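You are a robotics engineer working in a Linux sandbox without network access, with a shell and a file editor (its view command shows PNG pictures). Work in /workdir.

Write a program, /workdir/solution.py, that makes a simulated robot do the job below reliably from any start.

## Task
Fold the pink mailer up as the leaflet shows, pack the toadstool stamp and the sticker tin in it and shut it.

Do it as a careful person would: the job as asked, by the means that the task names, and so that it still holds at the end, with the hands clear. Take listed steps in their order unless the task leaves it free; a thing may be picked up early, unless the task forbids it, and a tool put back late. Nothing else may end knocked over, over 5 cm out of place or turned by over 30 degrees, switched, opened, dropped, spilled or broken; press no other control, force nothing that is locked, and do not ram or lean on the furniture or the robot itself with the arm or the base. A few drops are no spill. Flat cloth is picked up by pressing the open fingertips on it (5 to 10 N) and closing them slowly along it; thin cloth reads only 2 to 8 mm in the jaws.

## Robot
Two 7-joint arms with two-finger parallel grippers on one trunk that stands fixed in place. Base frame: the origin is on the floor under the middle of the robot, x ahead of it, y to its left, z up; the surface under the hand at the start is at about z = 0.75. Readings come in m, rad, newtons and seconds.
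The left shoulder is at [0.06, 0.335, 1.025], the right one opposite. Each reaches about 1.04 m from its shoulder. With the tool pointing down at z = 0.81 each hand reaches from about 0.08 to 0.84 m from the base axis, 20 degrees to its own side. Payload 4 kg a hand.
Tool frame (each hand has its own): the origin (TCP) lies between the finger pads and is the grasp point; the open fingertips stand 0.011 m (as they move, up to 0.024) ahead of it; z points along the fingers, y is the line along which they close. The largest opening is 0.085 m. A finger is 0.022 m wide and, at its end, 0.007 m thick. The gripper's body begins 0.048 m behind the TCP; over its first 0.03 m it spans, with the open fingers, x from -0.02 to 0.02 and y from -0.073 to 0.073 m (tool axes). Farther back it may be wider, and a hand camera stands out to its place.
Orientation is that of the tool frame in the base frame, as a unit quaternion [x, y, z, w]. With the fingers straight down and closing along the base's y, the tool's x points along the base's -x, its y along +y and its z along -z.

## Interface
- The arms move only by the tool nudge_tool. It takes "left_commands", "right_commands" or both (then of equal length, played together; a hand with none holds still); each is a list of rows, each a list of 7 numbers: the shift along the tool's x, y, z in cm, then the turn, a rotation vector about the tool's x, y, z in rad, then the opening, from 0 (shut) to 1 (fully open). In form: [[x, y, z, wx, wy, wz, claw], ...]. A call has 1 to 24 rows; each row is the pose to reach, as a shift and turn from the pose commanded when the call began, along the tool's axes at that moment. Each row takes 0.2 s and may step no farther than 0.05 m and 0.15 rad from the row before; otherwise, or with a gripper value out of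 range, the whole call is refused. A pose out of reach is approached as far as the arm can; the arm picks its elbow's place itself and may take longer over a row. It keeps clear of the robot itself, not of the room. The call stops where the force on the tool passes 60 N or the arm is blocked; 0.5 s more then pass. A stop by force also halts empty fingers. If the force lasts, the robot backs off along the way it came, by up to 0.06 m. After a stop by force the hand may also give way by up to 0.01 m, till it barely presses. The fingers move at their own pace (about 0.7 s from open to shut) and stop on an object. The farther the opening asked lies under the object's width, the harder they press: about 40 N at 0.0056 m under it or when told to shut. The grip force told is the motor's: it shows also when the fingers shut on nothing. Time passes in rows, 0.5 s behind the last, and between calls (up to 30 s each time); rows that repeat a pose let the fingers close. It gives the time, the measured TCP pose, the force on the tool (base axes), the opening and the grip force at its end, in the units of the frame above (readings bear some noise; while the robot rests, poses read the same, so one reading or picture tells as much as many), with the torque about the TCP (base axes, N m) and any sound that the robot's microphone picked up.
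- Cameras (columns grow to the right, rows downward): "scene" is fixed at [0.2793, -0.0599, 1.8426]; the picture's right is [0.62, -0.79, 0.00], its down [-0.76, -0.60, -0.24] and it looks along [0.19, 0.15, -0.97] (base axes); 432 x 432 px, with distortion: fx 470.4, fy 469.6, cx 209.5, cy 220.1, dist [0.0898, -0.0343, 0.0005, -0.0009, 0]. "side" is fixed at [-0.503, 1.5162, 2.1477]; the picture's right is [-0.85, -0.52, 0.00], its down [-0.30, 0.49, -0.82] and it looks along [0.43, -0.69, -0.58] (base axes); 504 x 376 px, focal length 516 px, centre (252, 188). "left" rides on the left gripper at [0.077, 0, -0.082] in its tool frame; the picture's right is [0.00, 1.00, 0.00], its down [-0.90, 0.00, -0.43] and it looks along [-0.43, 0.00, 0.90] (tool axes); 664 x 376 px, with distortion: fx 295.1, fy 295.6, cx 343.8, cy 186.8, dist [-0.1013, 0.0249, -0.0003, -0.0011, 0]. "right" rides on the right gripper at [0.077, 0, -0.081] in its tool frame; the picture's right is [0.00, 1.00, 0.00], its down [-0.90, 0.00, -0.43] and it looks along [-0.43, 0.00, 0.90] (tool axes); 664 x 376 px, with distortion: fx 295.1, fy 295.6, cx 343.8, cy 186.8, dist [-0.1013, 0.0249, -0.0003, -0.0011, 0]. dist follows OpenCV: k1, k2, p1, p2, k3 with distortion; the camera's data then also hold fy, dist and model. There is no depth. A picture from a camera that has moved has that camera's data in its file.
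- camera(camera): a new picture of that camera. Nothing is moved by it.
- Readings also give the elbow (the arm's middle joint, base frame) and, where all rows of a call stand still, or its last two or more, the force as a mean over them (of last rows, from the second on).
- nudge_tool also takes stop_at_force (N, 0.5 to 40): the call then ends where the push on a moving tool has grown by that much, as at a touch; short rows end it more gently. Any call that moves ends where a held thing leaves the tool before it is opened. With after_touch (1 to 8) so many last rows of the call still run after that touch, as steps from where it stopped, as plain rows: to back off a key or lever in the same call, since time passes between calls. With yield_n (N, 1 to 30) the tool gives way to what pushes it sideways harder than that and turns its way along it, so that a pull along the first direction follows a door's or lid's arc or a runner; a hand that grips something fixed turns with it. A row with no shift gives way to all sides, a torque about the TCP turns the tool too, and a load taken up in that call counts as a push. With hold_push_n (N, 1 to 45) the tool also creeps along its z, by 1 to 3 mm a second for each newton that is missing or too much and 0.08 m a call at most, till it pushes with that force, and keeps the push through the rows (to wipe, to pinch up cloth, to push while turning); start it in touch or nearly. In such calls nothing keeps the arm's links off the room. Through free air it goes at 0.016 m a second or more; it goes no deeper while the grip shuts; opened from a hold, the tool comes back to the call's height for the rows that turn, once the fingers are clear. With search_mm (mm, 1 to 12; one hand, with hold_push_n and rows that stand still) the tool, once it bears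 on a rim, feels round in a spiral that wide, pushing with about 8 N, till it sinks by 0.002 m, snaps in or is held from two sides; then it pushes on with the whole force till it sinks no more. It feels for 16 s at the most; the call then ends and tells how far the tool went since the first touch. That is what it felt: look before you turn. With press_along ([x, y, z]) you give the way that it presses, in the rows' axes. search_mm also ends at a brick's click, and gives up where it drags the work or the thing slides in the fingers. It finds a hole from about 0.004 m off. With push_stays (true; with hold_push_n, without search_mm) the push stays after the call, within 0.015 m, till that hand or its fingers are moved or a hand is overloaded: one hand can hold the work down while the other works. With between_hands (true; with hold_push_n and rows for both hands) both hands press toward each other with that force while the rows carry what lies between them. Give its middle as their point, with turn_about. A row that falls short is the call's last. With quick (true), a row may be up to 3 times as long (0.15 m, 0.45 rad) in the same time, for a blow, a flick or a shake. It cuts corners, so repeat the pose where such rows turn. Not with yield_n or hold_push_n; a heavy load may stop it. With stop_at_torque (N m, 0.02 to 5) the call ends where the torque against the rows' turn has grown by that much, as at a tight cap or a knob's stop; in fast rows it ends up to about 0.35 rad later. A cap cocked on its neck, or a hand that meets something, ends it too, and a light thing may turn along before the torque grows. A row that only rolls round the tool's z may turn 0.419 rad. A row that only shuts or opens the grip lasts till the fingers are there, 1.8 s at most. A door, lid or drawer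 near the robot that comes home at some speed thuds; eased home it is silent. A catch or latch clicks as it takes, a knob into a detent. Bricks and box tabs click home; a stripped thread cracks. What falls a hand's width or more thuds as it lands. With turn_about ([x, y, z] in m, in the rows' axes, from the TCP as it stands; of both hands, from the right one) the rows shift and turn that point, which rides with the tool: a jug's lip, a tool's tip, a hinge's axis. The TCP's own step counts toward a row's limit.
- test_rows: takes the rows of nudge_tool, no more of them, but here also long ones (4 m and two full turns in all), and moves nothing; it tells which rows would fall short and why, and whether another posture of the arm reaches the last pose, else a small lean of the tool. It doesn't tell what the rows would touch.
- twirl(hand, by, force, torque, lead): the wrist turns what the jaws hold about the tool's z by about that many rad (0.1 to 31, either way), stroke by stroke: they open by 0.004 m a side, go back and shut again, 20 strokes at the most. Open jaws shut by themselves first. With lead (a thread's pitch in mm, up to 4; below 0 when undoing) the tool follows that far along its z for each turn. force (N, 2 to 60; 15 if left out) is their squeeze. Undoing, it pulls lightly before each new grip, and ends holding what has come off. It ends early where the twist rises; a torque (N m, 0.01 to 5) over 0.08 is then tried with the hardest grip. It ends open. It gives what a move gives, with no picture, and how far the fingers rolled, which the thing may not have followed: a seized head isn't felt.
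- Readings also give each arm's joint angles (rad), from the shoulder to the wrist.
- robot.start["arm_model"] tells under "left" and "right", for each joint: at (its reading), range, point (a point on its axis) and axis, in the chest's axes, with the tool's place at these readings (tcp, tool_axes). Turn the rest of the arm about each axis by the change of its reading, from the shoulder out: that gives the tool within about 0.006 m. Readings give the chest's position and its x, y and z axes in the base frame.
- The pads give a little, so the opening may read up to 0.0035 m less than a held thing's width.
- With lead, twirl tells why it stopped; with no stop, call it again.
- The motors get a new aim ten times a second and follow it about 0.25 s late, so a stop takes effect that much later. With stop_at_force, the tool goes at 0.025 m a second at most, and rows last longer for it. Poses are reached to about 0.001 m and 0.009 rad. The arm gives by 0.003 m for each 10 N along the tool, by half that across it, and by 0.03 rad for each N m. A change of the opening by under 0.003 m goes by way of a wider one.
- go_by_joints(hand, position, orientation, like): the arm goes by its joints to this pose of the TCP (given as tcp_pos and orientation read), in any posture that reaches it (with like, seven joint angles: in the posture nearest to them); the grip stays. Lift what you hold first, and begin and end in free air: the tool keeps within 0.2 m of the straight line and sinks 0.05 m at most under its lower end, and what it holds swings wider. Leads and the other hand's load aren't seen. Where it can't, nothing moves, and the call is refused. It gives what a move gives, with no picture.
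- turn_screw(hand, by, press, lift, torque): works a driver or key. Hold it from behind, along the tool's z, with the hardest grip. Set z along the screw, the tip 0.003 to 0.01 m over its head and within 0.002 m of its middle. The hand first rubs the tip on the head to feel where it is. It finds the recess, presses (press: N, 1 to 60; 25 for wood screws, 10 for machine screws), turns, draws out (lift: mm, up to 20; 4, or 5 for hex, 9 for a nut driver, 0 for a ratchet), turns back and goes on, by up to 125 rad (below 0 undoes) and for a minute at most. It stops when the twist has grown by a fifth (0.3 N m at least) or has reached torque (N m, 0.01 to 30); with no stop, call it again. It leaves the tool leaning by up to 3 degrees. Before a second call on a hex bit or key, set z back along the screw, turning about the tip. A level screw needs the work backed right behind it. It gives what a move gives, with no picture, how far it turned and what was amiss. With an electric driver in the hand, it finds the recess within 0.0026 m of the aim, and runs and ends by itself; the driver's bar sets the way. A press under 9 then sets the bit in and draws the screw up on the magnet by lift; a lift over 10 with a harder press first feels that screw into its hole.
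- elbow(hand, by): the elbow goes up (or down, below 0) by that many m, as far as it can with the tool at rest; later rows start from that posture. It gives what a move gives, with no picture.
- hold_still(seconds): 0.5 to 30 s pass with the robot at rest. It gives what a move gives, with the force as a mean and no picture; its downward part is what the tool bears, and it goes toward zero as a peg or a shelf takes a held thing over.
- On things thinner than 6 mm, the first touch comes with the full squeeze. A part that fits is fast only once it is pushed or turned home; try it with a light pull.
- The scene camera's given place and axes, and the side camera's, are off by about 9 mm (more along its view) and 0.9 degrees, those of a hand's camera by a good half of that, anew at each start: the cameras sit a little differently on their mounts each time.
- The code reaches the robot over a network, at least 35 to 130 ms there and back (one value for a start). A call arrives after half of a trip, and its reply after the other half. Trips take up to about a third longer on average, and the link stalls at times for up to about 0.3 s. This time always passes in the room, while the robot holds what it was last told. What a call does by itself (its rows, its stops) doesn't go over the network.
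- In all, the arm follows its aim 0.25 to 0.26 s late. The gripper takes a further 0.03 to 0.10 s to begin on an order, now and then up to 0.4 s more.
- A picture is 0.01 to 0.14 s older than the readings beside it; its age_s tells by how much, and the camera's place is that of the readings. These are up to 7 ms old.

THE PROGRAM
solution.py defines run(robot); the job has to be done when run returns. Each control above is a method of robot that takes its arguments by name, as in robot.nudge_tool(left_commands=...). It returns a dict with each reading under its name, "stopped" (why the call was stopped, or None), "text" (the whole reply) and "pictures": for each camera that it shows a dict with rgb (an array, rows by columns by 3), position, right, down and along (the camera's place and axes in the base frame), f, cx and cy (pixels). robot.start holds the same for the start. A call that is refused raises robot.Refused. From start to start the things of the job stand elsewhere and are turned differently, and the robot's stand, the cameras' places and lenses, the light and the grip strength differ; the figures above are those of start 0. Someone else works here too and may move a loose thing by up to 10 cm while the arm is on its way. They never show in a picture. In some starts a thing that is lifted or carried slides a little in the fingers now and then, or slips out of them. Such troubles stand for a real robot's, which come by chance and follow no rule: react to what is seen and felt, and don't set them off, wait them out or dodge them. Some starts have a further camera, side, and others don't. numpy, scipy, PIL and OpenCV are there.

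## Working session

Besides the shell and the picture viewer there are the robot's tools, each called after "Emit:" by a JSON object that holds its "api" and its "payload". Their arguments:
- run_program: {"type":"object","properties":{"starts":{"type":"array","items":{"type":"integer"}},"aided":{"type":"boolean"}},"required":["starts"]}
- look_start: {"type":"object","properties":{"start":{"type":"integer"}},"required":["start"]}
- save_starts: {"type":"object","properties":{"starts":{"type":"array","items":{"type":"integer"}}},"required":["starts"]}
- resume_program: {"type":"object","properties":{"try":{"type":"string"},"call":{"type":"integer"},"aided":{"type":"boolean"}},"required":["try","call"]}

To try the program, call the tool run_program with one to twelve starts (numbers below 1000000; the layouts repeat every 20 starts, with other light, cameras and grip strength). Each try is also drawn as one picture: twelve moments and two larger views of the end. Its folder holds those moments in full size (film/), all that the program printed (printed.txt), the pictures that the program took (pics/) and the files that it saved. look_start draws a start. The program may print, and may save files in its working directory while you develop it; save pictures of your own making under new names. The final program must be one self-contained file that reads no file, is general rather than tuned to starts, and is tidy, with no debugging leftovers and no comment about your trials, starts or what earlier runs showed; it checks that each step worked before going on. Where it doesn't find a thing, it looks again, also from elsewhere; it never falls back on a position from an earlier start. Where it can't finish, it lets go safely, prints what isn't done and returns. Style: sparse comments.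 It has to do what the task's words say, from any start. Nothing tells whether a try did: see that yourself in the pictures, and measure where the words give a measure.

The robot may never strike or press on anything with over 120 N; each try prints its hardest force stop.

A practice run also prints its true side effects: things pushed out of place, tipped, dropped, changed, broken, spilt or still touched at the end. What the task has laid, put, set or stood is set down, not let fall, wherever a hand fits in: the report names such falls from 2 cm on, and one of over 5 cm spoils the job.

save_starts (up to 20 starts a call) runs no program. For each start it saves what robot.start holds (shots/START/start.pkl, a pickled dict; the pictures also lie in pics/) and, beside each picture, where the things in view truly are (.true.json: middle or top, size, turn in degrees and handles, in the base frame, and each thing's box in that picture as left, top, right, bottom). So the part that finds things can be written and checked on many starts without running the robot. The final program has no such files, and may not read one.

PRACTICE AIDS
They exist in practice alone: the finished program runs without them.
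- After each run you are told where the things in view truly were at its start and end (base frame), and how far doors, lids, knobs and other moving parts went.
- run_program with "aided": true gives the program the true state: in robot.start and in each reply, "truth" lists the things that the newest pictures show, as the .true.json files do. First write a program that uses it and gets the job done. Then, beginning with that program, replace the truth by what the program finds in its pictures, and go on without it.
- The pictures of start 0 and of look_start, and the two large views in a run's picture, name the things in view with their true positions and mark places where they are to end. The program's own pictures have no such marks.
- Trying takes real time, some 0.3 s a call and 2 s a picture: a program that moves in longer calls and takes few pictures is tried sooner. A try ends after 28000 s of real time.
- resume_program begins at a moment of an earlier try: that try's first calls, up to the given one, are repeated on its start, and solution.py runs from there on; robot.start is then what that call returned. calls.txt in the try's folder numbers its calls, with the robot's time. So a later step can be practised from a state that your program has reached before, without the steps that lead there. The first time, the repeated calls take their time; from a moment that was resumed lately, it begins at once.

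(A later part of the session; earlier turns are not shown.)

```bash
cd /workdir && cat steps.py
```

```text
LOOKING = Pose((235, 10, 245), (17, 12, 162))


def stand_by(arms, x, y):
    """Both hands go up beside the place, from where their cameras see it."""
    arms.frame = Frame(np.clip(x, 0.42, 0.54), np.clip(y, -0.02, 0.08))
    arms.move_both({s: [arms.aimed(s).moved(w=max(0, 170 - arms.aimed(s).tip[2]) / 2), LOOKING] for s in NAME},
                   step=42, turn=8)
    for s in NAME:
        arms.straighten(s)


def withdraw(arms):
    """Sets down what the fingers hold, loosens them and draws them straight back."""
    paths = {}
    for s in NAME:
        if arms.width(s) > max(arms.opening[s] + 5, 34) and arms.opening[s] > 25:
            with suppress(Failed):
                arms.move(s, arms.aimed(s).at_height(3), stop_at_force=6)
        pose = arms.measured(s)
        if pose.tip[2] < 225:
            pose = pose.moved(along=-2, opening=min(pose.opening + 14, FULL_OPENING))
            paths[s] = [pose] * 4 + [pose.moved(along=-np.clip(150 - pose.tip[2], 60, 110))]
    if paths:
        arms.move_both(paths, step=15)


def slide_flat(arms, goal):
    """Squeezes the flat blank between two fingertips on opposite edges and slides it."""
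    def fingers(edges, off, w=-0.5):
        return {s: Pose(at + outward * (11 + off) + w * W, (0, 0, azimuth))
                for s, (at, outward, azimuth) in edges.items()}

    def stretch(edges):
        return max(np.linalg.norm(arms.from_pose(s, pose)[0] - arms.linkage[s].points[1])
                   for s, pose in fingers(edges, 12).items())

    lid_side = RIGHT if goal.turn < 0 else LEFT
    across = {s: (vec(134.5, 79, 0), U, 90) for s in NAME}
    lengthwise = {lid_side: (vec(15, TUCK_END, 0), V, 180), -lid_side: (vec(25, -LID_HINGE, 0), -V, 0)}
    edges = lengthwise if abs(arms.frame.turn) > 50 else min(across, lengthwise, key=stretch)
    arms.approach(fingers(edges, 12, 12), 50)
    squeeze = fingers(edges, -3.5)
    arms.move_both({s: [fingers(edges, 12)[s], squeeze[s]] for s in NAME}, step=4, rest=2); rep(arms, 1, 'squeeze'); rep(arms, -1, 'squeeze')
    arms.carry(squeeze, goal); rep(arms, 1, 'slid')
    arms.move_both({s: [fingers(edges, 4)[s], fingers(edges, 10)[s], fingers(edges, 10, 50)[s]] for s in NAME})


def slide_standing(arms, s, goal, angle):
    """Slides the mailer by its upright lid."""
    at = BACK_FLAP.point(angle, BACK_FLAP.length - 25)
    grip = Pose(at + vec(25, 0, -3), rot(U, angle - 90) @ attitude(8, 0, 90), FULL_OPENING)
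    arms.approach({s: grip}, 70)
    grip = grip.moved(opening=0)
    arms.move(s, grip, rest=4); rep(arms, s, f'grip {arms.width(s):.1f}')
    arms.carry({s: grip}, goal); rep(arms, s, 'slid')
    arms.move(s, grip.moved(opening=60), rest=3)
    arms.move(s, grip.moved(along=-60, opening=60))


def press(arms, s, pose, force):
    """Presses straight down from a pose that just touches."""
    arms.approach({s: pose.moved(along=-15)}, 95)
    pose = pose.moved(*pose.R[:2, 2] * -force / 4, -1.5 - force / 3)
    arms.move(s, pose, step=5, rest=3)
    for _ in range(3):
        error = arms.force(s) - force * W
        if np.linalg.norm(error[:2]) < 0.1 * force + 0.5 and abs(error[2]) < 0.2 * force:
            break
        pose = pose.moved(*np.clip(error * vec(0.5, 0.5, 0.33), -5, 5))
        arms.move(s, pose, rest=3)
    rep(arms, s, 'held')


def hold(arms, s, u, v, lean, force):
    press(arms, s, Pose((u, v, 0), lean).at_height(CARD), force)


def let_go(arms, s, distance=100.0):
    pose = arms.measured(s)
    pose = Pose(pose.tip + 5 * W, arms.aimed(s).R, arms.opening[s])
    arms.move(s, pose, pose.moved(along=-distance))


def unpinch(arms, s, opening):
    pose = arms.aimed(s).moved(opening=opening)
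    arms.move(s, pose, rest=3)
    arms.move(s, pose.moved(along=-110))


class Flap:
    """Hand poses at a flap that turns up about a crease of the base."""
    GAP = 51.0

    def __init__(self, outward, crease, length, azimuth, lean, push):
        self.n, self.e = outward, np.cross(W, outward)
        self.crease, self.length, self.lean, self.push = crease, length, lean, push
        self.upright = attitude(0, 0, azimuth)

    def point(self, angle, radius, outside=0.0):
        c, s = cs(angle)
        return self.n * (self.crease + radius * c + outside * s) + W * (CARD / 2 + radius * s - outside * c)

    def pose(self, at, lean, margin=0.0, gap=GAP, yaw=0.0, roll=0.0, finger=0):
        """The fingers' side touches `at`, `margin` above their tips."""
        R = rot(self.e, lean) @ rot(W, yaw) @ rot(self.n, roll) @ self.upright
        aside = finger * (gap / 2 + 7) * self.e
        return Pose(at + aside, R, gap, self.upright.T @ (aside - 11 * self.n + margin * W))

    def at_edge(self, radius, yaw, roll):
        return self.pose(self.point(0, radius), 0, yaw=yaw, roll=roll, finger=np.sign(yaw)).at_height(-0.8)

    def sweep(self, way, gap=GAP):
        """Poses along (angle, radius, lean) marks; the fingers push the edge first, later the face."""
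        way = np.array(way, float)
        poses = []
        for angle in np.linspace(way[0, 0], way[-1, 0], int(abs(way[-1, 0] - way[0, 0]) / 6) + 2):
            radius, lean = (np.interp(angle, way[:, 0], way[:, i]) for i in (1, 2))
            if angle + lean < 90:
                poses.append(self.pose(self.point(angle, self.length, CARD / 2), lean, self.length - radius, gap))
            else:
                poses.append(self.pose(self.point(angle, radius, CARD / 2), lean, 0, gap))
        return poses


BACK_FLAP = Flap(V, HALF_DEPTH, TUCK_END - HALF_DEPTH, 180, 35, 4.0)
FRONT_FLAP = Flap(-V, HALF_DEPTH, WALL, 180, 32, 8.0)
SIDE_FLAP = Flap(U, HALF_WIDTH, INNER_END - HALF_WIDTH, 90, 35, 4.0)


def raise_flap(arms, s, flap, upright):
    """One fingertip raises the flat flap's edge by friction, then the other gets under it and stands it up."""
    length = flap.length
    start = flap.at_edge(length + 7, 4, 0)
    arms.move(s, start.moved(w=100), start.moved(w=15))
    arms.move(s, start, step=4, rest=2)
    radius = length - flap.push * 0.6
    for _ in range(4):
        arms.move(s, flap.at_edge(radius, 4, 0), step=3, rest=3); rep(arms, s, f'in {length - radius:.1f}')
        missing = flap.push - arms.force(s) @ flap.n
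        if abs(missing) < 0.2 * flap.push:
            break
        radius -= missing * 0.6
    give = (flap.push - missing) * 0.6
    arms.move(s, *[flap.at_edge(radius - roll / 15, 4, roll) for roll in np.linspace(1, 7.5, 7)],
              *[flap.at_edge(radius - 0.5, yaw, 7.5) for yaw in (2, 0, -2, -4)], rest=2); rep(arms, s, 'yaw')
    path = []
    for height in np.arange(9.5, 23, 1.5):
        level = min(1, (height - 8) / 6)
        lean = min(flap.lean, 2.6 * (height - 8))
        edge = flap.point(np.degrees(np.arcsin(height / length)), radius + give * lean / 70)
        path.append(flap.pose(edge, lean, 8, yaw=4 * (level - 1), roll=7.5 * (1 - level), finger=-1))
    arms.move(s, *path, rest=2); rep(arms, s, 'ramp')
    angles = np.linspace(np.degrees(np.arcsin(25 / length)), 45, int(length / 20) + 4)
    path = flap.sweep([(23, length - 18, flap.lean), (50, length - 20, flap.lean), (upright, length - 20, 25)])
    arms.move(s, *[flap.pose(flap.point(a, length - 2), flap.lean, 8 + a / 5) for a in angles], *path[5:], rest=2); rep(arms, s, 'up')
    arms.move(s, *path[::-1], path[0].moved(*flap.n * 10), path[0].moved(*flap.n * 10 + 50 * W))


def start_wall(arms, s, e):
    if e == BACK:
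        hold(arms, -s, 10, -20, (15, -20, 40), 25)
    else:
        hold(arms, -s, 18, -3, (33, 0, 90), 32)
    raise_flap(arms, s, BACK_FLAP if e == BACK else FRONT_FLAP, 95)
    let_go(arms, -s)


def overfold_wall(arms, s, e, rest):
    """Folds a wall far inward, so that it springs back to about upright."""
    flap = BACK_FLAP if e == BACK else FRONT_FLAP
    length = flap.length
    if e == BACK:
        hold(arms, -s, 134, -25, (40, 0, 60), 20)
        way = [(rest - 12, length - 22, 30), (100, length - 25, 25), (120, 150, 20), (132, 90, 15), (135, 47, 15)]
    else:
        hold(arms, -s, 112, 25, (40, 0, 95), 34)
        way = [(rest - 15, length - 18, 30), (80, length - 14, 25), (135, 47, 0)]
    path = [pose.moved(u=22 * e) for pose in flap.sweep(way, 0)]
    arms.move(s, path[0].moved(*flap.n * 8, along=-40), path[0].moved(*flap.n * 8))
    arms.move(s, *path, step=18, rest=2); rep(arms, s, '135')
    low = flap.pose(flap.point(146, 50, CARD / 2), 0, gap=0).moved(u=10 if e == BACK else -20)
    for depth in (12, 21, 27):
        arms.move(s, low.moved(w=-depth), step=3, rest=2); rep(arms, s, depth)
        if arms.force(s)[2] > 30:
            break
    back = [pose for pose in path[::-1] if pose.tip @ flap.n < flap.point(60, length) @ flap.n + 11]
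    arms.move(s, *back, back[-1].moved(w=80))
    let_go(arms, -s)


class Corner:
    """Poses of the shut fingers as they swing a flap about an upright crease."""

    def __init__(self, u, v, height, way):
        self.crease, self.height, self.way = vec(u, v, 0), height, np.array(way, float)

    def pose(self, angle, back_off=0.0):
        *lean, radius = (np.interp(angle, self.way[:, 0], column) for column in self.way.T[1:])
        R, (c, s), e = attitude(*lean), cs(angle), np.sign(self.crease[1])
        along, push = vec(c, -e * s, 0), vec(-s, -e * c, 0)
        reach = 11 * abs(R[:, 0] @ push) + 7 * abs(R[:, 1] @ push) + CARD / 2 + back_off
        return Pose(self.crease + radius * along - reach * push, R).at_height(self.height)


# Each mark: the flap's angle, the hand's lean outward and backward, its camera's azimuth, the radius.
EARS = {BACK: Corner(EAR_HINGE, HALF_DEPTH + 2.5, 6, [
            (0, 45, 5, 138, 40), (35, 40, -12, 132, 39), (70, 38, -13, 146, 39), (105, 28, -12, 160, 38),
            (145, 18, -17, 165, 36), (170, 14, -20, 165, 36)]),
        FRONT: Corner(EAR_HINGE, -HALF_DEPTH - 2.5, 6, [
            (0, 5, -18, 175, 39), (45, 18, -16, 175, 39), (90, 24, 0, 165, 39), (135, 12, 9, 155, 38),
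            (170, 4, 8, 170, 36)])}
WING = Corner(WING_HINGE, HALF_DEPTH + 5, 96, [
    (0, 35, 10, 140, 38), (45, 35, -4, 140, 38), (90, 30, -8, 160, 38), (135, 20, -16, 165, 38), (180, 14, -20, 165, 38)])


def swing(arms, s, corner, back_off=28.0):
    start = corner.pose(0, back_off)
    arms.move(s, start.moved(along=-80, w=40), start.moved(along=-25))
    arms.move(s, start, step=8)
    arms.move(s, *map(corner.pose, np.arange(0, corner.way[-1, 0] + 1, 10)), rest=2); rep(arms, s, 'swung')
    arms.move(s, *map(corner.pose, np.arange(160, 69, -15)), corner.pose(70).moved(along=-50, w=50)); rep(arms, s, 'off')


def fold_ears(arms, s, ends):
    hold(arms, -s, 150, -10, (20, 0, 90), 25)
    for e in ends:
        swing(arms, s, EARS[e])
    let_go(arms, -s)


def start_side(arms, s):
    hold(arms, -s, 15, 0, (22, -2, 90), 22)
    raise_flap(arms, s, SIDE_FLAP, 92)
    let_go(arms, -s, 150)


def hold_ear(arms, s, wall):
    """Pinches a back ear and presses it down, which holds the back wall upright."""
    grip = Pose((86, 26, 32), (0, -3, 180), 28)
    arms.approach({s: grip})
    grip = grip.moved(opening=0)
    arms.move(s, grip, rest=4); rep(arms, s, f'ear {arms.width(s):.1f}')
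    crease, turn = vec(0, HALF_DEPTH, CARD / 2), rot(U, np.clip(86 - wall, 0, 20))
    grip = Pose(crease + turn @ (grip.tip - crease), turn @ grip.R)
    arms.move(s, grip, turn=3, rest=2)
    for _ in range(2):
        grip = grip.moved(*np.clip((arms.force(s) - 12 * W) * vec(0.5, 0.5, 0.4), -5, 5))
        arms.move(s, grip, rest=3); rep(arms, s, 'pressed')


def hold_wall(arms, s, v=-20.0, lean=-10.0):
    """Pinches a finished side wall."""
    grip = Pose((85, v, 32), (0, lean, 180), 36)
    arms.approach({s: grip})
    arms.move(s, grip.moved(opening=0), rest=4)
    arms.move(s, grip.moved(w=-2.5, opening=0), rest=2); rep(arms, s, f'wall {arms.width(s):.1f}')


def right_front_wall(arms, s):
    poke = Pose((40, -60, 42), (0, 0, 150))
    arms.move(s, poke.moved(v=-30, w=70), poke.moved(v=-30))
    arms.move(s, poke, step=8, rest=2); rep(arms, s, 'poke')
    arms.move(s, poke.moved(v=-30), poke.moved(v=-30, w=100))


def roll_side(arms, s, rest):
    """One finger rolls the side over the ears, then the pinch sends its tabs home. Tells if they clicked."""
    def finger(u, w, edge=-7.0):
        return Pose(vec(u, -3, w) + rot(V, 10) @ U * (33 - edge), (10, -3, 180), 66)

    def rolled(angle):
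        (c, n), radius = cs(angle), np.interp(angle, (12, 36, 96, 132), (48, 38, 38, 48))
        return finger(85 - radius * n + 2 * c, 62 + radius * c + 2 * n, np.interp(angle, (70, 110), (-7, 0)))

    def pinch(u, opening, w=10):
        return Pose((u, -3, w), (0, -3, 180), opening)

    flap = SIDE_FLAP
    path = [finger(*(flap.point(a, flap.length, CARD / 2) - rot(V, 10) @ W * 16)[::2])
            for a in np.arange(min(rest, 80) - 14, 80, 7)]
    arms.move(s, path[0].moved(u=10, w=70), path[0].moved(u=10))
    arms.move(s, *path, *[finger(*flap.point(a, 108, CARD / 2)[::2]) for a in (84, 92)], rest=2); rep(arms, s, '92')
    arms.sounds = ''
    arms.move(s, *map(rolled, range(12, 97, 12)), rest=2); rep(arms, s, '96')
    arms.move(s, *map(rolled, range(108, 145, 12)), rest=2); rep(arms, s, '144')
    arms.move(s, pinch(80, 34, 22), step=3, rest=3); rep(arms, s, f'shut {arms.width(s):.1f}')
    arms.move(s, pinch(82, 26), step=3, rest=3); rep(arms, s, f'shut {arms.width(s):.1f}')
    for _ in range(4):
        for u, opening in ((84, 17), (85, 10), (85, 0)):
            arms.move(s, pinch(u, opening), step=3, rest=3); rep(arms, s, f'shut {arms.width(s):.1f}')
        if arms.width(s) < 12 and 'click' not in arms.sounds:
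            # A light pinch, stroked downward, draws the tabs into their slots.
            arms.move(s, *[pinch(85, 18)] * 3, pinch(85, 18, 20), rest=1)
            arms.move(s, pinch(85, 8, 20), rest=3); rep(arms, s, f'light {arms.width(s):.1f}')
            arms.move(s, pinch(85, 8, 9), step=3, rest=2); rep(arms, s, f'stroke {arms.width(s):.1f}')
        arms.move(s, pinch(83, 22), step=3, rest=3); rep(arms, s, 'open')
        if 'click' in arms.sounds:
            break
    arms.move(s, pinch(83, 22, 120)); rep(arms, s, 'up')
    return 'click' in arms.sounds


def above(arms, s, thing, swivel=0.0):
    """The open hand over a thing, ready to close across its width."""
    u, v, _ = arms.frame.to_local(thing.place.origin)
    azimuth = 120 if thing.round else (s * thing.place.turn + 25) % 180 - 25
    azimuth += swivel if azimuth < 65 else -swivel
    return Pose((s * u, v, 110), (0, 0, azimuth - s * arms.frame.turn), thing.width + 28)


def pick(arms, s, thing):
    grip = above(arms, s, thing).moved(w=-106)
    arms.move(s, grip.moved(w=106), grip.moved(w=24), step=15)
    arms.move(s, grip, stop_at_force=8)
    grip = grip.moved(opening=thing.width - 10)
    arms.move(s, grip, rest=4); rep(arms, s, f'picked {arms.width(s):.1f}')
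    if abs(arms.width(s) - thing.width) > 4:
        raise Failed(f'the {thing.name} is not in the fingers')
    arms.move(s, grip.moved(w=12), step=6, carrying=True)


def set_down(arms, s, thing, pose):
    arms.move(s, pose, step=3, rest=2, carrying=True); rep(arms, s, 'set')
    if abs(arms.width(s) - thing.width) > 4:
        raise Failed(f'the {thing.name} has slipped')
    arms.move(s, pose.moved(opening=thing.width + 7), rest=3)
    arms.move(s, pose.moved(w=30, opening=thing.width + 7))


def park(arms, s, thing, place):
    u, v, _ = arms.frame.to_local(place.origin)
    held = arms.aimed(s)
    pose = Pose((s * u, v, 3), held.R, held.opening)
    arms.move(s, pose.moved(w=13), step=20, carrying=True)
    set_down(arms, s, thing, pose)


def put_inside(arms, s, thing, u):
    """Carries the thing low to the mailer's side, then over the wall."""
    held = arms.aimed(s)
    down = Pose((s * u, 0, 3 + CARD), rot(U, 6) @ attitude(0, 0, 180), held.opening)
    beside = Pose((180, -2, 16), (0, 0, 180), held.opening)
    arms.move(s, beside, beside.moved(w=66), down.moved(w=76), down.moved(w=12), step=20, carrying=True)
    set_down(arms, s, thing, down)
    arms.move(s, arms.aimed(s).moved(w=70))


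def push_aside(arms, s, thing, goal):
    """Moves a thing in the mailer toward this hand's side of it."""
    u, v, _ = arms.frame.to_local(thing.place.origin)
    start, end = (Pose((at, np.clip(v, -12, 6), 8), (0, -6, 180)) for at in (s * u - 42, goal - thing.width / 2 - 7))
    arms.approach({s: start.moved(w=20)})
    arms.move(s, start, stop_at_force=8)
    arms.move(s, end, step=8, rest=1); rep(arms, s, 'pushed')
    arms.move(s, end.moved(u=-8), end.moved(u=-8, w=100))


def fold_wing(arms, s):
    hold_wall(arms, -s)
    swing(arms, s, WING, 24)
    unpinch(arms, -s, 36)


def crease_tuck(arms, s):
    """Pinches the tuck flap and turns it about its crease."""
    def grip(angle, opening=0.0):
        crease, turn = BACK_FLAP.point(88 - angle / 20, TUCK_HINGE - HALF_DEPTH), rot(U, angle - 2)
        return Pose(crease + turn @ vec(12, 0, 22), turn @ attitude(36, 0, 90), opening)

    hold_wall(arms, -s)
    arms.move(s, grip(0, 50).moved(along=-80), grip(0, 50))
    arms.move(s, grip(0), rest=4); rep(arms, s, f'tuck {arms.width(s):.1f}')
    arms.move(s, *map(grip, range(6, 85, 6)), rest=2); rep(arms, s, 84)
    arms.move(s, *map(grip, range(78, 41, -6)), grip(42, 30), rest=3)
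    arms.move(s, grip(42, 30).moved(along=-80))
    unpinch(arms, -s, 36)


def on_lid(angle, radius):
    return vec(15, HALF_DEPTH, WALL + CARD / 2) + rot(U, angle) @ vec(0, CARD / 2, radius)


def lid_hand(at, lean, gap):
    return Pose(at, rot(U, -lean) @ attitude(35, 0, 90), gap, (-11, 0, 0))


def astride(lid, tuck, lean, radius):
    """One fingertip on the tuck's face, the other on the lid's; the hand leans back by `lean`."""
    out, across = rot(U, lid) @ V, rot(U, -lean) @ V
    edge = on_lid(lid, TUCK_HINGE - LID_HINGE)
    on_tuck = edge - out * CARD / 2 + rot(U, lid + tuck) @ vec(0, CARD / 2, radius)
    gap = (edge - on_tuck) @ out / (across @ out)
    return lid_hand(on_tuck + across * gap / 2, lean, gap)


def shut_lid(arms, s, lid):
    """Pinches the tuck flap inward, lowers it behind the front wall and presses the lid home."""
    marks = np.array([(-2, 45, 15, 46), (0, 75, 15, 45), (2, 106, 14, 42), (25, 108, -2, 38), (48, 110, -16, 34),
                      (60, 110, -25, 32), (72, 108, -30, 27)], float)
    if lid > 8:
        lid = min(lid, 45)
        marks = np.vstack([marks[:3] + (lid - 2, 0, -0.65 * lid, 0), marks[marks[:, 0] > lid + 2]])
    press(arms, -s, Pose((93, -15, WALL + 3.5), (14, 0, -90)), 18)
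    start = astride(*marks[0] - (0, 15, 0, 2)).moved(v=8, opening=44)
    arms.move(s, start.moved(along=-70), start)
    arms.move(s, *[astride(*(a + t * (b - a))) for a, b in zip(marks, marks[1:]) for t in (0, 0.25, 0.5, 0.75)],
              astride(*marks[-1]), rest=2); rep(arms, s, 'in')
    pressing = [lid_hand(on_lid(angle, 72) - rot(U, -lean) @ V * 40, lean, 80)
                for angle, lean in ((73, -28), (80, -20), (88, -12))]
    arms.move(s, pressing[0], step=5, rest=2); rep(arms, s, 'let')
    arms.move(s, *pressing[1:], step=5, rest=2); rep(arms, s, '88')
    top = Pose(on_lid(90, 90), (20, 0, 90), 0, (-11, 0, 0))
    arms.move(s, pressing[-1].moved(w=50), top.moved(w=50), top.moved(w=25))
    arms.move(s, top.moved(w=-4), step=4, rest=3); rep(arms, s, 'home')
    arms.move(s, top.moved(w=80))
    let_go(arms, -s)
```

```bash
cd /workdir && cat model.py things.py dbg.py dev.py && cat cl.py && cat coll.py
```

```text
# The mailer's blank in mm: the base's middle is the origin, the lid lies toward +v.
CARD = 3.0
HALF_WIDTH, HALF_DEPTH, WALL = 88.3, 53.5, 59.0
EAR_HINGE, WING_HINGE, LID_HINGE, TUCK_HINGE, TUCK_END = 85.3, 77.5, 112.5, 216.0, 268.8
TOP_HINGE, INNER_HINGE, INNER_END = 147.3, 153.8, 213.0
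FRONT, BACK = -1, 1


def blank_panels():
    """name: (parent, outward direction, distance of the crease, outline)"""
    def both(half, flip):
        return half + [tuple(np.multiply(p, flip)) for p in half[::-1]]

    notch = [(10.5 * cs(a)[0], 10.5 * cs(a)[1] - LID_HINGE) for a in (0, 36, 72)]
    corner = [(50.3 + 22 * cs(a)[0], TUCK_END - 22 + 22 * cs(a)[1]) for a in (0, 30, 60, 90)]
    ear = [(EAR_HINGE, 57), (131, 57), (134.5, 61), (134.5, 95), (110, 108.8), (EAR_HINGE, 110.7)]
    wing = [(WING_HINGE, 115), (85, 116), (93, 119.5), (101, 125.5), (109, 133.5), (117, 143.5),
            (127, 159), (127, 191.5), (WING_HINGE, 209)]
    outer = [(HALF_WIDTH, HALF_DEPTH), (93, 55), (TOP_HINGE, 55)]
    inner = [(INNER_HINGE, 50.5), (211.3, 48), (211.3, 38), (213.8, 37), (213.8, 19.5), (211.3, 18.5)]
    panels = {
        'base': (None, W, 0, both([(HALF_WIDTH, -HALF_DEPTH), (HALF_WIDTH, HALF_DEPTH)], (-1, 1))),
        ('wall', FRONT): ('base', -V, HALF_DEPTH, both([(85.4, -HALF_DEPTH), (85.4, -LID_HINGE)] + notch, (-1, 1))),
        ('wall', BACK): ('base', V, HALF_DEPTH, both([(85.4, HALF_DEPTH), (85.4, LID_HINGE)], (-1, 1))),
        'lid': (('wall', BACK), V, LID_HINGE, both([(WING_HINGE, LID_HINGE), (WING_HINGE, TUCK_HINGE)], (-1, 1))),
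        'tuck': ('lid', V, TUCK_HINGE, both([(72.3, TUCK_HINGE)] + corner, (-1, 1))),
    }
    for s in (RIGHT, LEFT):
        for e in (FRONT, BACK):
            panels['ear', s, e] = ('wall', e), s * U, EAR_HINGE, np.multiply(ear, (s, e))
        panels['wing', s] = 'lid', s * U, WING_HINGE, np.multiply(wing, (s, 1))
        panels['outer', s] = 'base', s * U, HALF_WIDTH, np.multiply(both(outer, (1, -1)), (s, 1))
        panels['top', s] = (('outer', s), s * U, TOP_HINGE,
                            np.multiply(both([(TOP_HINGE, 55), (INNER_HINGE, 50.5)], (1, -1)), (s, 1)))
        panels['inner', s] = ('top', s), s * U, INNER_HINGE, np.multiply(both(inner, (1, -1)), (s, 1))
    return {name: (*p[:3], np.c_[p[3], np.full(len(p[3]), CARD / 2)]) for name, p in panels.items()}


PANELS = blank_panels()


def placements(angles):
    """Rotation and shift of each panel for the given crease angles."""
    placed = {'base': (np.eye(3), np.zeros(3))}
    for name, (parent, outward, distance, _) in PANELS.items():
        if parent:
            R, t = placed[parent]
            if angles.get(name):
                turn = rot(np.cross(outward, W), angles[name])
                crease = outward * distance + W * CARD / 2
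                R, t = R @ turn, t + R @ (crease - turn @ crease)
            placed[name] = R, t
    return placed


class Thing:
    def __init__(self, name, length, width, height):
        self.name, self.length, self.width, self.height = name, length, width, height
        self.round = length == width
        self.place = None


STAMP = Thing('toadstool stamp', 52, 40, 18)
TIN = Thing('sticker tin', 52, 52, 17)

np.set_printoptions(precision=2, suppress=True, linewidth=160)
KNOWN = ('stopped', 'text', 'time', 'tcp_pos', 'orientation', '_force', 'torque', 'grip_width', 'joint angles', 'elbow', 'chest', 'truth', 'pictures', 'joints allow', 'mean force')
def note(a):
    for k, v in a.reading.items():
        if not any(x in k for x in KNOWN) and v != 'row 1': print('  !!', k[:30], str(v)[:150])
    if a.reading['stopped']: print('  STOP', a.reading['stopped'][:120])
def truth(r):
    return {t['name'].replace('pink mailer ', ''): t for t in r.get('truth', [])}
def angles(r):
    T = truth(r); m = T.get('pink mailer')
    return (f"{m['centre'][0]*1000:.0f},{m['centre'][1]*1000:.0f} {m['yaw']+90:.0f} t{m['tilt']} " if m else '') + ' '.join(f"{''.join(w[0] for w in k.split())}={t['now']:.0f}" for k, t in sorted(T.items()) if 'now' in t and abs(t['now']) > 0.9)
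def true_frame(r):
    T = truth(r); m = T['pink mailer']; yaw = m['yaw'] + 90
    d = [vec(*T['right ' + k]['centre']) - T['left ' + k]['centre'] for k in ('inner wall', 'outer wall', 'wall top', 'back ear', 'front ear', 'lid wing')
         if 'right ' + k in T and 'left ' + k in T and abs(T['right ' + k]['now'] - T['left ' + k]['now']) < 3]
    if d:
        d = np.sum(d, 0); y = np.degrees(np.arctan2(d[1], d[0])) + 90
        if abs((y - yaw + 180) % 360 - 180) < 1: yaw = yaw + (y - yaw + 180) % 360 - 180
    return Frame(*m["centre"][:2], (yaw + 180) % 360 - 180)
def where(a):
    r = a.robot.camera(camera='scene'); f = true_frame(r)
    print('where', f.origin[:2].round(3).tolist(), round(f.turn, 1), angles(r)); return f
def rep(a, s, tag, joints=False):
    if tag == 'hold': return
    joints = False
    p = a.measured(s)
    print(tag, NAME[s][0], p.tip.round(1), 'F', a.force(s).round(1), angles(a.reading), *( [np.round(a.reading[NAME[s] + '_joint angles'], 1), a.reading[NAME[s] + '_elbow']] if joints else []))
TRUE_NAMES = {'lid': 'lid', 'tuck flap': 'tuck', 'front wall': ('wall', FRONT), 'back wall': ('wall', BACK)}
for _s, _n in NAME.items():
    TRUE_NAMES.update({_n + ' back ear': ('ear', _s, BACK), _n + ' front ear': ('ear', _s, FRONT), _n + ' lid wing': ('wing', _s),
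                       _n + ' outer wall': ('outer', _s), _n + ' wall top': ('top', _s), _n + ' inner wall': ('inner', _s)})
def show(job):
    f = job.eyes.frame
    print(f'SEEN {f.origin[0]*1000:.0f},{f.origin[1]*1000:.0f} {f.turn:.0f}', *[f"{k if isinstance(k, str) else k[0] + ''.join('+' if x > 0 else '-' for x in k[1:])}={v:.0f}" for k, v in job.eyes.angles.items() if abs(v) > 3], f'{job.eyes.agreement(job.eyes.views)[0]:.3f}')


# ---- development harness ----
import pickle, os, traceback
class Rec:
    def __init__(s, robot):
        s.r = robot; s.Refused = robot.Refused; s.log = []; s.old = []; s.start = robot.start
        if REPLAY:
            def off(c):
                r = pickle.load(open(f'/workdir/runs/{c[0]}/log.pkl', 'rb'))['log'][c[1] - 1][2]
                try:
                    if 'time' in r: return abs(r['time'] - robot.start['time']) + 1000 * abs(np.subtract(r['left_tcp_pos'], robot.start['left_tcp_pos'])).sum()
                    return min(abs(np.float32(p['rgb']) - robot.start['pictures'][k]['rgb']).mean() for k, p in r['pictures'].items())
                except Exception: return 1e9
            c = min(REPLAY, key=off) if len(REPLAY) > 1 else REPLAY[0]
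            _print('replay', c, off(c))
            d = pickle.load(open(f'/workdir/runs/{c[0]}/log.pkl', 'rb'))
            s.start = d['start']; s.old = d['log'][:c[1]]
    def __getattr__(s, name):
        def call(**kw):
            i = len(s.log)
            if i < len(s.old):
                n, k, r = s.old[i]
                if n != name: raise RuntimeError(f'replay mismatch at {i + 1}: {n} vs {name}')
                if i == len(s.old) - 1: MUTE[0] = False
            else:
                try: r = getattr(s.r, name)(**kw)
                except s.Refused as e: r = 'refused: ' + str(e)
            s.log.append((name, kw, r))
            if isinstance(r, str): raise s.Refused(r)
            return r
        return call
MUTE = [bool(REPLAY)]
_print = print
def print(*a, **k):
    if not MUTE[0]: _print(f'[{len(_REC.log)}]', *a, **k)
_run = run
def run(robot):
    global _REC
    _REC = Rec(robot)
    try: _run(_REC)
    except Exception: _print(traceback.format_exc()[-1200:])
    finally: pickle.dump({'start': _REC.start, 'log': _REC.log}, open('log.pkl', 'wb'))
from ev import *
L=load(sys.argv[1])['log']; T={}; keys=sys.argv[4].split(',') if len(sys.argv)>4 else ['lid','tuck flap','back wall','front wall']
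for i in range(int(sys.argv[2])-1,min(len(L),int(sys.argv[3]))):
    n,k,r=L[i]
    if isinstance(r,str): print(i+1,r); continue
    T.update(truth(r)); f=true_frame({'truth':list(T.values())})
    if n=='camera': continue
    A=Arms.__new__(Arms); A.frame=f; A.reading=r; o=''
    for s in NAME:
        c=k.get(NAME[s]+'_commands')
        if c: p=A.measured(s); o+=f" {NAME[s][0]}[{len(c)}] g{c[0][6]*85.4:.0f}..{c[-1][6]*85.4:.0f} w{A.width(s):.1f} gf{r[NAME[s]+'_grip_force']:.0f} {p.tip.round(0)} F{A.force(s).round(0)}"
    print(i+1,n[:5],f"t{r['time']:.1f}",o,*[f"{x[:2]}={truth(r)[x]['now']:.0f}" for x in keys if x in truth(r)],(r['stopped'] or '')[:18], 'hF',A.force(LEFT).round(0))
exec(open('core.py').read()); exec(open('model.py').read())
from scipy.spatial import cKDTree
def box(x,y,d,h=4):
    g=[np.linspace(a,b,max(2,int(abs(b-a)/h)+1)) for a,b in (x,y,d)]
    P=np.array(np.meshgrid(*g)).reshape(3,-1).T
    k=np.any([(P[:,i]==g[i][0])|(P[:,i]==g[i][-1]) for i in range(3)],0)
    return P[k]*[1,1,-1]
def cyl(r,d):
    a,z=np.meshgrid(np.linspace(0,6.283,60),np.arange(d[0],d[1],6)); return np.c_[r*np.cos(a.ravel()),r*np.sin(a.ravel()),-z.ravel()]
_c={}
def hand(o):
    o=round(o)
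    if o not in _c:
        g=o/2; t=tip_length(o); H={}
        two=lambda *b:np.vstack([p*[1,k,1] for p in b for k in (1,-1)])
        H['pad']=two(box((-11,11),(g,g+7),(0,22),2))
        H['finger']=two(box((-11,11),(g,g+12),(22,38),3),box((-13.5,13.5),(g,g+22),(38,46)),box((-13.5,13.5),(g,g+33),(46,60)))
        H['link']=two(box((-19.5,19.5),(g/2,48+g*.55),(60,t+58)),box((-19.5,19.5),(0,63+g*.2),(t+58,t+82)))
        H['body']=np.vstack([box((-33,33),(-42,42),(t+70,t+135),6),cyl(46,(t+135,t+310))])
        H['cam']=np.vstack([box((62,97),(-21,21),(t+74,t+108),5),box((40,68),(-45,45),(t+140,t+185),6)])
        _c[o]=H
    return _c[o]
def pts(pose,s):
    return {k:(p@pose.R.T+pose.tip)*[s,1,1] for k,p in hand(pose.opening).items()}
def fill(poly,h=2.5):
    lo,hi=poly[:,:2].min(0),poly[:,:2].max(0)
    G=np.array(np.meshgrid(np.arange(lo[0],hi[0],h),np.arange(lo[1],hi[1],h))).reshape(2,-1).T
    c=poly[:,:2].astype('f4'); G=G[[cv2.pointPolygonTest(c,tuple(map(float,g)),False)>=0 for g in G]]
    E=np.vstack([np.linspace(a,b,int(np.linalg.norm(a-b)/h)+2) for a,b in zip(poly,np.roll(poly,1,0))])
    return np.vstack([np.c_[G,np.full(len(G),1.5)],E])
TREE={n:cKDTree(fill(p[3])) for n,p in PANELS.items()}
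def nm(n): return n if isinstance(n,str) else n[0]+''.join('+' if k>0 else '-' for k in n[1:])
def clear(pose,s,angles,lim=10):
    out={}
    for k,P in pts(pose,s).items():
        if P[:,2].min()<lim and k!='pad': out[k+'/table']=P[:,2].min()
        for n,(R,t) in placements(angles).items():
            d=TREE[n].query((P-t)@R,distance_upper_bound=lim+2)[0].min()-1.5
            if d<lim: out[k+'/'+nm(n)]=d
    return ' '.join(f'{k}:{d:.0f}' for k,d in out.items())
def hands(a,b):
    return cKDTree(np.vstack(list(pts(a,1).values()))).query(np.vstack(list(pts(b,-1).values())))[0].min().round()
import pickle
_st=pickle.load(open('shots/5/start.pkl','rb'))
_L=Linkage(_st['arm_model']['right'],vec(*_st['chest position']))
def joints(pose,x):
    "right-arm joints with the elbow on top"
    A=Arms.__new__(Arms); A.frame=Frame(x,0,0.75); p,R,_=A.from_pose(1,pose)
    w=p-R[:,2]*0.3095-_L.points[1]; q=vec(np.arctan2(w[1],w[0]),.7,0,1.7,0,.8,attitude_angles(pose.R)[2]/57.3-.5)
    for i in range(60):
        t,now,P,X=_L.forward(q); J=np.vstack([np.cross(X,t-P).T,X.T]); J[:,2]=0
        e=np.r_[p-t,Rotation.from_matrix(R@now.T).as_rotvec()]; q=q+np.clip(J.T@np.linalg.solve(J@J.T+1e-4*np.eye(6),e),-.3,.3)
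    return q[3:].round(1)
```

```bash
cd /workdir && cat eyes.py
```

```text
CREASES = [name for name in PANELS if name != 'base']


def rim(outline, spacing=7.0):
    """Points along a panel's outline, and the outward normal at each."""
    points, normals = [], []
    following = np.roll(outline, -1, axis=0)
    sense = np.sign(np.cross(outline, following)[:, 2].sum())
    for a, b in zip(outline, following):
        length = np.linalg.norm(b - a)
        n = int(length / spacing)
        points += [a + (b - a) * (i + 0.5) / n for i in range(n)]
        normals += [np.cross(b - a, W) * sense / length] * n
    return np.reshape(points, (-1, 3)), np.reshape(normals, (-1, 3))


RIMS = {name: rim(panel[3]) for name, panel in PANELS.items()}


def posed(state):
    """Each panel's place in the room (m). A state is x, y (mm), the turn and the crease angles."""
    frame = Frame(*state[:2] / 1000, state[2])
    return {name: (frame.R @ R / 1000, frame.to_world(t))
            for name, (R, t) in placements(dict(zip(CREASES, state[3:]))).items()}


def sample(image, pixels):
    pixels = np.float32(pixels).reshape(len(pixels), -1, 2)
    return cv2.remap(np.float32(image), pixels, None, cv2.INTER_LINEAR)


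class Camera:
    def __init__(self):
        self.wood = None
        self.shift, self.tilt = np.zeros(3), np.zeros(3)


class View:
    """A picture, with its colours taken relative to the table's."""

    def __init__(self, camera, picture):
        self.camera = camera
        self.position = vec(*picture['position'])
        self.axes = np.array([picture[key] for key in ('right', 'down', 'along')])
        self.focal = vec(picture['f'], picture.get('fy', picture['f']))
        self.centre = vec(picture['cx'], picture['cy'])
        self.lens = vec(*picture.get('dist', np.zeros(5)))
        rgb = cv2.GaussianBlur(np.float32(picture['rgb']), (0, 0), 0.7) + 2
        if camera.wood is None:
            camera.wood = self.table_colour(rgb)
        red, green, blue = cv2.split(rgb / camera.wood)
        warm, cool = np.log(red / green), np.log(blue / green)
        self.cool = cool
        self.glow = red - green + 0.45 * (blue - green)
        self.rosy = (warm + 0.45 * cool) * (red > 45)
        self.pink = (self.rosy > 0.15) & (cool > 0.15)
        self.wood = self.without_things((abs(self.rosy) < 0.18) & (cool < 0.13) & (green > 40))
        self.teal = (self.rosy < -0.16) & (warm < -0.24)
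        self.votes = np.float32(self.pink) - self.wood

    def table_colour(self, rgb):
        grid = np.mgrid[0.33:0.66:0.01, -0.5:0.5:0.01, TABLE:1].reshape(3, -1).T
        colours = sample(rgb, self.project(grid))[:, 0]
        colours = colours[(colours[:, 1] > 50) & (colours[:, 0] < 252)]
        if len(colours) < 50:
            raise Failed('a camera does not show the table')
        colours /= colours[:, 1:2]
        return np.median(colours[colours[:, 2] < np.percentile(colours[:, 2], 10) + 0.07], axis=0)

    def without_things(self, mask):
        """The mask less its patches that are no larger than the wooden stamp."""
        _, labels, boxes, _ = cv2.connectedComponentsWithStats(np.uint8(mask), connectivity=4)
        return mask & (boxes[labels, cv2.CC_STAT_AREA] > (0.07 * self.focal[0] / (self.position[2] - TABLE)) ** 2)

    def project(self, points):
        c = (points - self.position) @ self.axes.T
        c = c + np.cross(self.camera.tilt, c) + self.camera.shift
        x, y = c[:, :2].T / np.maximum(c[:, 2], 0.03)
        k1, k2, p1, p2, _ = self.lens
        r = np.minimum(x * x + y * y, 2.5)
        k = 1 + k1 * r + k2 * r * r + 2 * (p1 * y + p2 * x)
        return np.c_[x * k + p2 * r, y * k + p1 * r] * self.focal + self.centre

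    def on_level(self, pixels, z):
        rays = cv2.undistortPoints(((pixels - self.centre) / self.focal)[:, None], np.eye(3), self.lens)[:, 0]
        rays = np.c_[rays, np.ones(len(rays))]
        rays = (rays - np.cross(self.camera.tilt, rays)) @ self.axes
        eye = self.position - self.camera.shift @ self.axes
        return eye + rays * (z - eye[2]) / np.minimum(rays[:, 2:], -0.05)

    def silhouette(self, placed):
        corners = [PANELS[name][3] @ R.T + t for name, (R, t) in placed.items()]
        pixels = np.int32(self.project(np.vstack(corners)) * 8)
        mask = np.zeros(self.pink.shape, np.uint8)
        for polygon in np.split(pixels, np.cumsum([len(c) for c in corners[:-1]])):
            cv2.fillPoly(mask, [polygon], 1, shift=3)
        return mask

    def edges(self, placed, reach):
        """Pairs points of the model's outline with the nearest border between pink and wood."""
        found, mask = {}, self.silhouette(placed)
        offsets = np.arange(-reach - 1, reach + 1.1, 0.5)
        for name, (R, t) in placed.items():
            points, normals = RIMS[name]
            sight = (self.position - t) @ R * 1e6 - points
            facing = sight[:, 2] / np.linalg.norm(sight, axis=1)
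            points = points + np.outer(np.sign(facing), W) * CARD / 2
            at, out, side = (self.project((points + d) @ R.T + t) for d in (0, normals, np.cross(W, normals)))
            across = (side - at)[:, ::-1] * (1, -1)
            across *= np.sign(np.sum(across * (out - at), axis=1))[:, None]
            across /= np.linalg.norm(across, axis=1)[:, None] + 1e-9
            profile = sample(self.glow, at[:, None] + across[:, None] * offsets[:, None])
            fall = profile[:, :-2] - profile[:, 2:]
            rows, i = np.arange(len(at)), np.argmax(fall[:, 1:-1], axis=1) + 1
            a, b, c = (fall[rows, i + k] for k in (-1, 0, 1))
            border = at + across * (offsets[i + 1] + (c - a) / (4 * np.maximum(2 * b - a - c, 1e-3)))[:, None]
            good = ((abs(facing) > 0.12) & (b >= a) & (b >= c) & (b > 5) & (sample(mask, at + 4 * across)[:, 0] == 0)
                    & (sample(self.pink, border - 2 * across)[:, 0] > 0.5)
                    & (sample(self.wood, border + 4 * across)[:, 0] > 0.5))
            found[name] = points[good], across[good], border[good]
        _, across, border = (np.vstack(part) for part in zip(*found.values()))

        def misses(placed):
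            points = np.vstack([found[name][0] @ R.T + t for name, (R, t) in placed.items()])
            return np.sum((self.project(points) - border) * across, axis=1)
        return misses

    def cut_edges(self):
        """The card's cut edges, where they show as pale lines on the pink."""
        lines = cv2.morphologyEx(self.glow, cv2.MORPH_BLACKHAT, np.ones((7, 7)))
        return cv2.GaussianBlur(np.clip(lines - 4, 0, 20), (0, 0), 1.5)

    def patches(self, mask, z):
        """The pixels and the moments (mm) of each small patch, taken to lie at that height."""
        count, labels, boxes, _ = cv2.connectedComponentsWithStats(np.uint8(mask))
        for i in range(1, count):
            if 20 < boxes[i, cv2.CC_STAT_AREA] < 12000:
                hull = cv2.convexHull(cv2.findNonZero(np.uint8(labels == i)))[:, 0]
                yield labels == i, cv2.moments(np.float32(self.on_level(hull, z)[:, :2] * 1000))

    def tins(self):
        for patch, m in self.patches(self.teal, TABLE + TIN.height / 2000):
            if 1600 < m['m00'] < 4500:
                yield patch.sum(), Frame(*vec(m['m10'], m['m01']) / m['m00'] / 1000)

    def stamps(self):
        """The toadstool's red cap is a half disc that lies along the stamp, just off its middle."""
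        for patch, m in self.patches(self.rosy > 0.2, TABLE + STAMP.height / 1000):
            if not 140 < m['m00'] < 400 or self.glow[patch].mean() < 25 or self.cool[patch].mean() > 0.29:
                continue
            spreads, axes = np.linalg.eigh(np.array([[m['mu20'], m['mu11']], [m['mu11'], m['mu02']]]) / m['m00'])
            if 6 < spreads[0] < 20 and 21 < spreads[1] < 58:
                x, y = axes[:, 0]
                skew = m['mu30'] * x ** 3 + 3 * m['mu21'] * x * x * y + 3 * m['mu12'] * x * y * y + m['mu03'] * y ** 3
                middle = vec(m['m10'], m['m01']) / m['m00'] - axes[:, 0] * np.sign(skew) * 5
                yield self.glow[patch].sum(), Frame(*middle / 1000, np.degrees(np.arctan2(x, -y)))


class Eyes:
    def __init__(self, robot):
        self.robot = robot
        self.cameras = {name: Camera() for name in ('scene', *NAME.values())}
        self.state = np.zeros(3 + len(CREASES))
        self.views = []

    @property
    def frame(self):
        return Frame(*self.state[:2] / 1000, (self.state[2] + 180) % 360 - 180)

    @property
    def angles(self):
        return dict(zip(CREASES, self.state[3:]))

    def take(self, *names):
        return [View(self.cameras[name], self.robot.camera(camera=name)['pictures'][name]) for name in names]

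    def look(self):
        self.views = self.take(*self.cameras)

    def cover(self, state):
        """Pink pixels less wooden ones within the model's silhouette."""
        placed = posed(state)
        return sum(float(np.vdot(view.votes, np.float32(view.silhouette(placed)))) for view in self.views)

    def agreement(self, views):
        """The share of pink among the pink and wooden pixels within the model's silhouette."""
        masks = [cv2.erode(view.silhouette(posed(self.state)), np.ones((3, 3))) > 0 for view in views]
        pink = sum(view.pink[mask].sum() for view, mask in zip(views, masks))
        wood = sum(view.wood[mask].sum() for view, mask in zip(views, masks))
        return pink / (pink + wood + 1), pink

    def climb(self, state, steps):
        """Slides and turns the model while that covers more pink."""
        best = self.cover(state)
        moves = np.eye(len(state))[:3] * vec(1, 1, 0.4)[:, None]
        for step in steps:
            for _ in range(12):
                before = best
                for move in (*moves, *-moves):
                    score = self.cover(state + step * move)
                    if score > best:
                        best, state = score, state + step * move
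                if best == before:
                    break
        return state

    def search(self, state):
        """Tries the model all round the pink that lies on the table."""
        points = np.vstack([view.on_level(np.argwhere(view.pink)[::11, ::-1], TABLE) for view in self.views])
        points = points[(points[:, 0] < 0.72) & (points[:, 0] > 0.15) & (abs(points[:, 1]) < 0.45)]
        if len(points) < 100:
            return state
        middle = Frame(*np.median(points, axis=0)[:2])
        guesses = [np.r_[(middle.origin - Frame(0, 0, turn).R @ (0, 0.05, 0))[:2] * 1000, turn, state[3:]]
                   for turn in range(-180, 180, 15)]
        guesses = [self.climb(guess, (24, 12)) for guess in sorted(guesses, key=self.cover)[-5:]]
        return self.climb(max(guesses, key=self.cover), (6, 3))

    def scan(self, name, angles, score):
        trials = np.tile(self.state, (len(angles), 1))
        trials[:, 3 + CREASES.index(name)] = angles
        self.state = max(trials, key=score)

    def trace(self, name):
        """Reads a flap's angle off its cut edges, where it stands in front of other pink."""
        lines = [view.cut_edges() for view in self.views]

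        def score(state):
            R, t = posed(state)[name]
            points = RIMS[name][0] @ R.T + t
            return sum(sample(line, view.project(points)).sum() for line, view in zip(lines, self.views))
        self.scan(name, np.arange(20, 131, 2), score)

    def refine(self, spread):
        """Fits the model's outline to the borders in the pictures."""
        prior = self.state
        for reach in (8, 4, 2):
            edges = [view.edges(posed(self.state), reach) for view in self.views]

            def misses(state):
                placed = posed(state)
                return np.concatenate([softened(edge(placed), reach / 3) for edge in edges] + [(state - prior) / spread])
            self.state = solve(misses, self.state)

    def find_blank(self):
        self.state = self.search(self.state)
        return self.agreement(self.views)[0] > 0.85

    def calibrate(self, views):
        """Fits the flat blank's place and the errors of the cameras' mounts to views from several sides."""
        cameras = list(self.cameras.values())

        def apply(x):
            self.state[:3] = x[:3]
            for camera, error in zip(cameras, x[3:].reshape(-1, 6)):
                camera.shift, camera.tilt = error[:3] * 0.008, error[3:] * 0.012
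            return posed(self.state)

        x = np.r_[self.state[:3], np.zeros(6 * len(cameras))]
        for reach in (16, 12, 8, 4, 2):
            edges = [view.edges(apply(x), reach) for view in views]

            def misses(x):
                placed = apply(x)
                return np.concatenate([softened(edge(placed), reach / 3) for edge in edges] + [x[3:]])
            x = solve(misses, x)
        apply(x)
        return self.agreement(views)[0] > 0.99

    def follow(self, near, expected):
        """Finds the mailer's place and its creases' angles anew; `expected` tells which may have changed."""
        before = self.state
        prior = np.r_[near.origin[:2] * 1000, near.turn, [expected.get(*item) for item in self.angles.items()]]
        for free, lost in ((expected, False), (expected, True), (CREASES, False)):
            self.state = self.search(prior) if lost else prior
            for steps in ((16, 8, 4), (4, 2)):
                self.state = self.climb(self.state, steps)
                for name in free:
                    self.scan(name, np.arange(-20, 111, 5),
                              lambda state: self.cover(state) - 3 * abs(state - prior)[3:].sum())
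            self.refine(np.r_[50, 50, 20, [15 if name in free else 4 if abs(angle) > 8 else 1
                                           for name, angle in self.angles.items()]])
            share, count = self.agreement(self.views)
            if share > 0.985 and count > 8000:
                for name in expected:
                    if name[0] == 'ear' and self.angles[name] > 20:
                        self.trace(name)
                return True
        self.state = before
        return False

    def spot(self, thing, views):
        """Places the thing where the views show it best, and tells if they show it."""
        seen = [(quality, place) for view in views for quality, place in (view.tins() if thing.round else view.stamps())
                if 0.2 < place.origin[0] < 0.73 and abs(place.origin[1]) < 0.62]
        if seen:
            thing.place = max(seen, key=lambda item: item[0])[1]
        return bool(seen)

    def mailer_moved(self):
        share, count = self.agreement(self.take('scene'))
        return share < 0.97 and count > 300


def softened(misses, scale):
    """Residuals whose squares grow slowly beyond the scale."""
    return np.sign(misses) * np.sqrt(np.log1p((misses / scale) ** 2)) * 0.4


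def solve(misses, x):
    for _ in range(3):
        now = misses(x)
        J = np.array([(misses(x + d) - now) / 0.01 for d in np.eye(len(x)) * 0.01]).T
        x = x - np.linalg.lstsq(J, now, rcond=None)[0]
    return x
```

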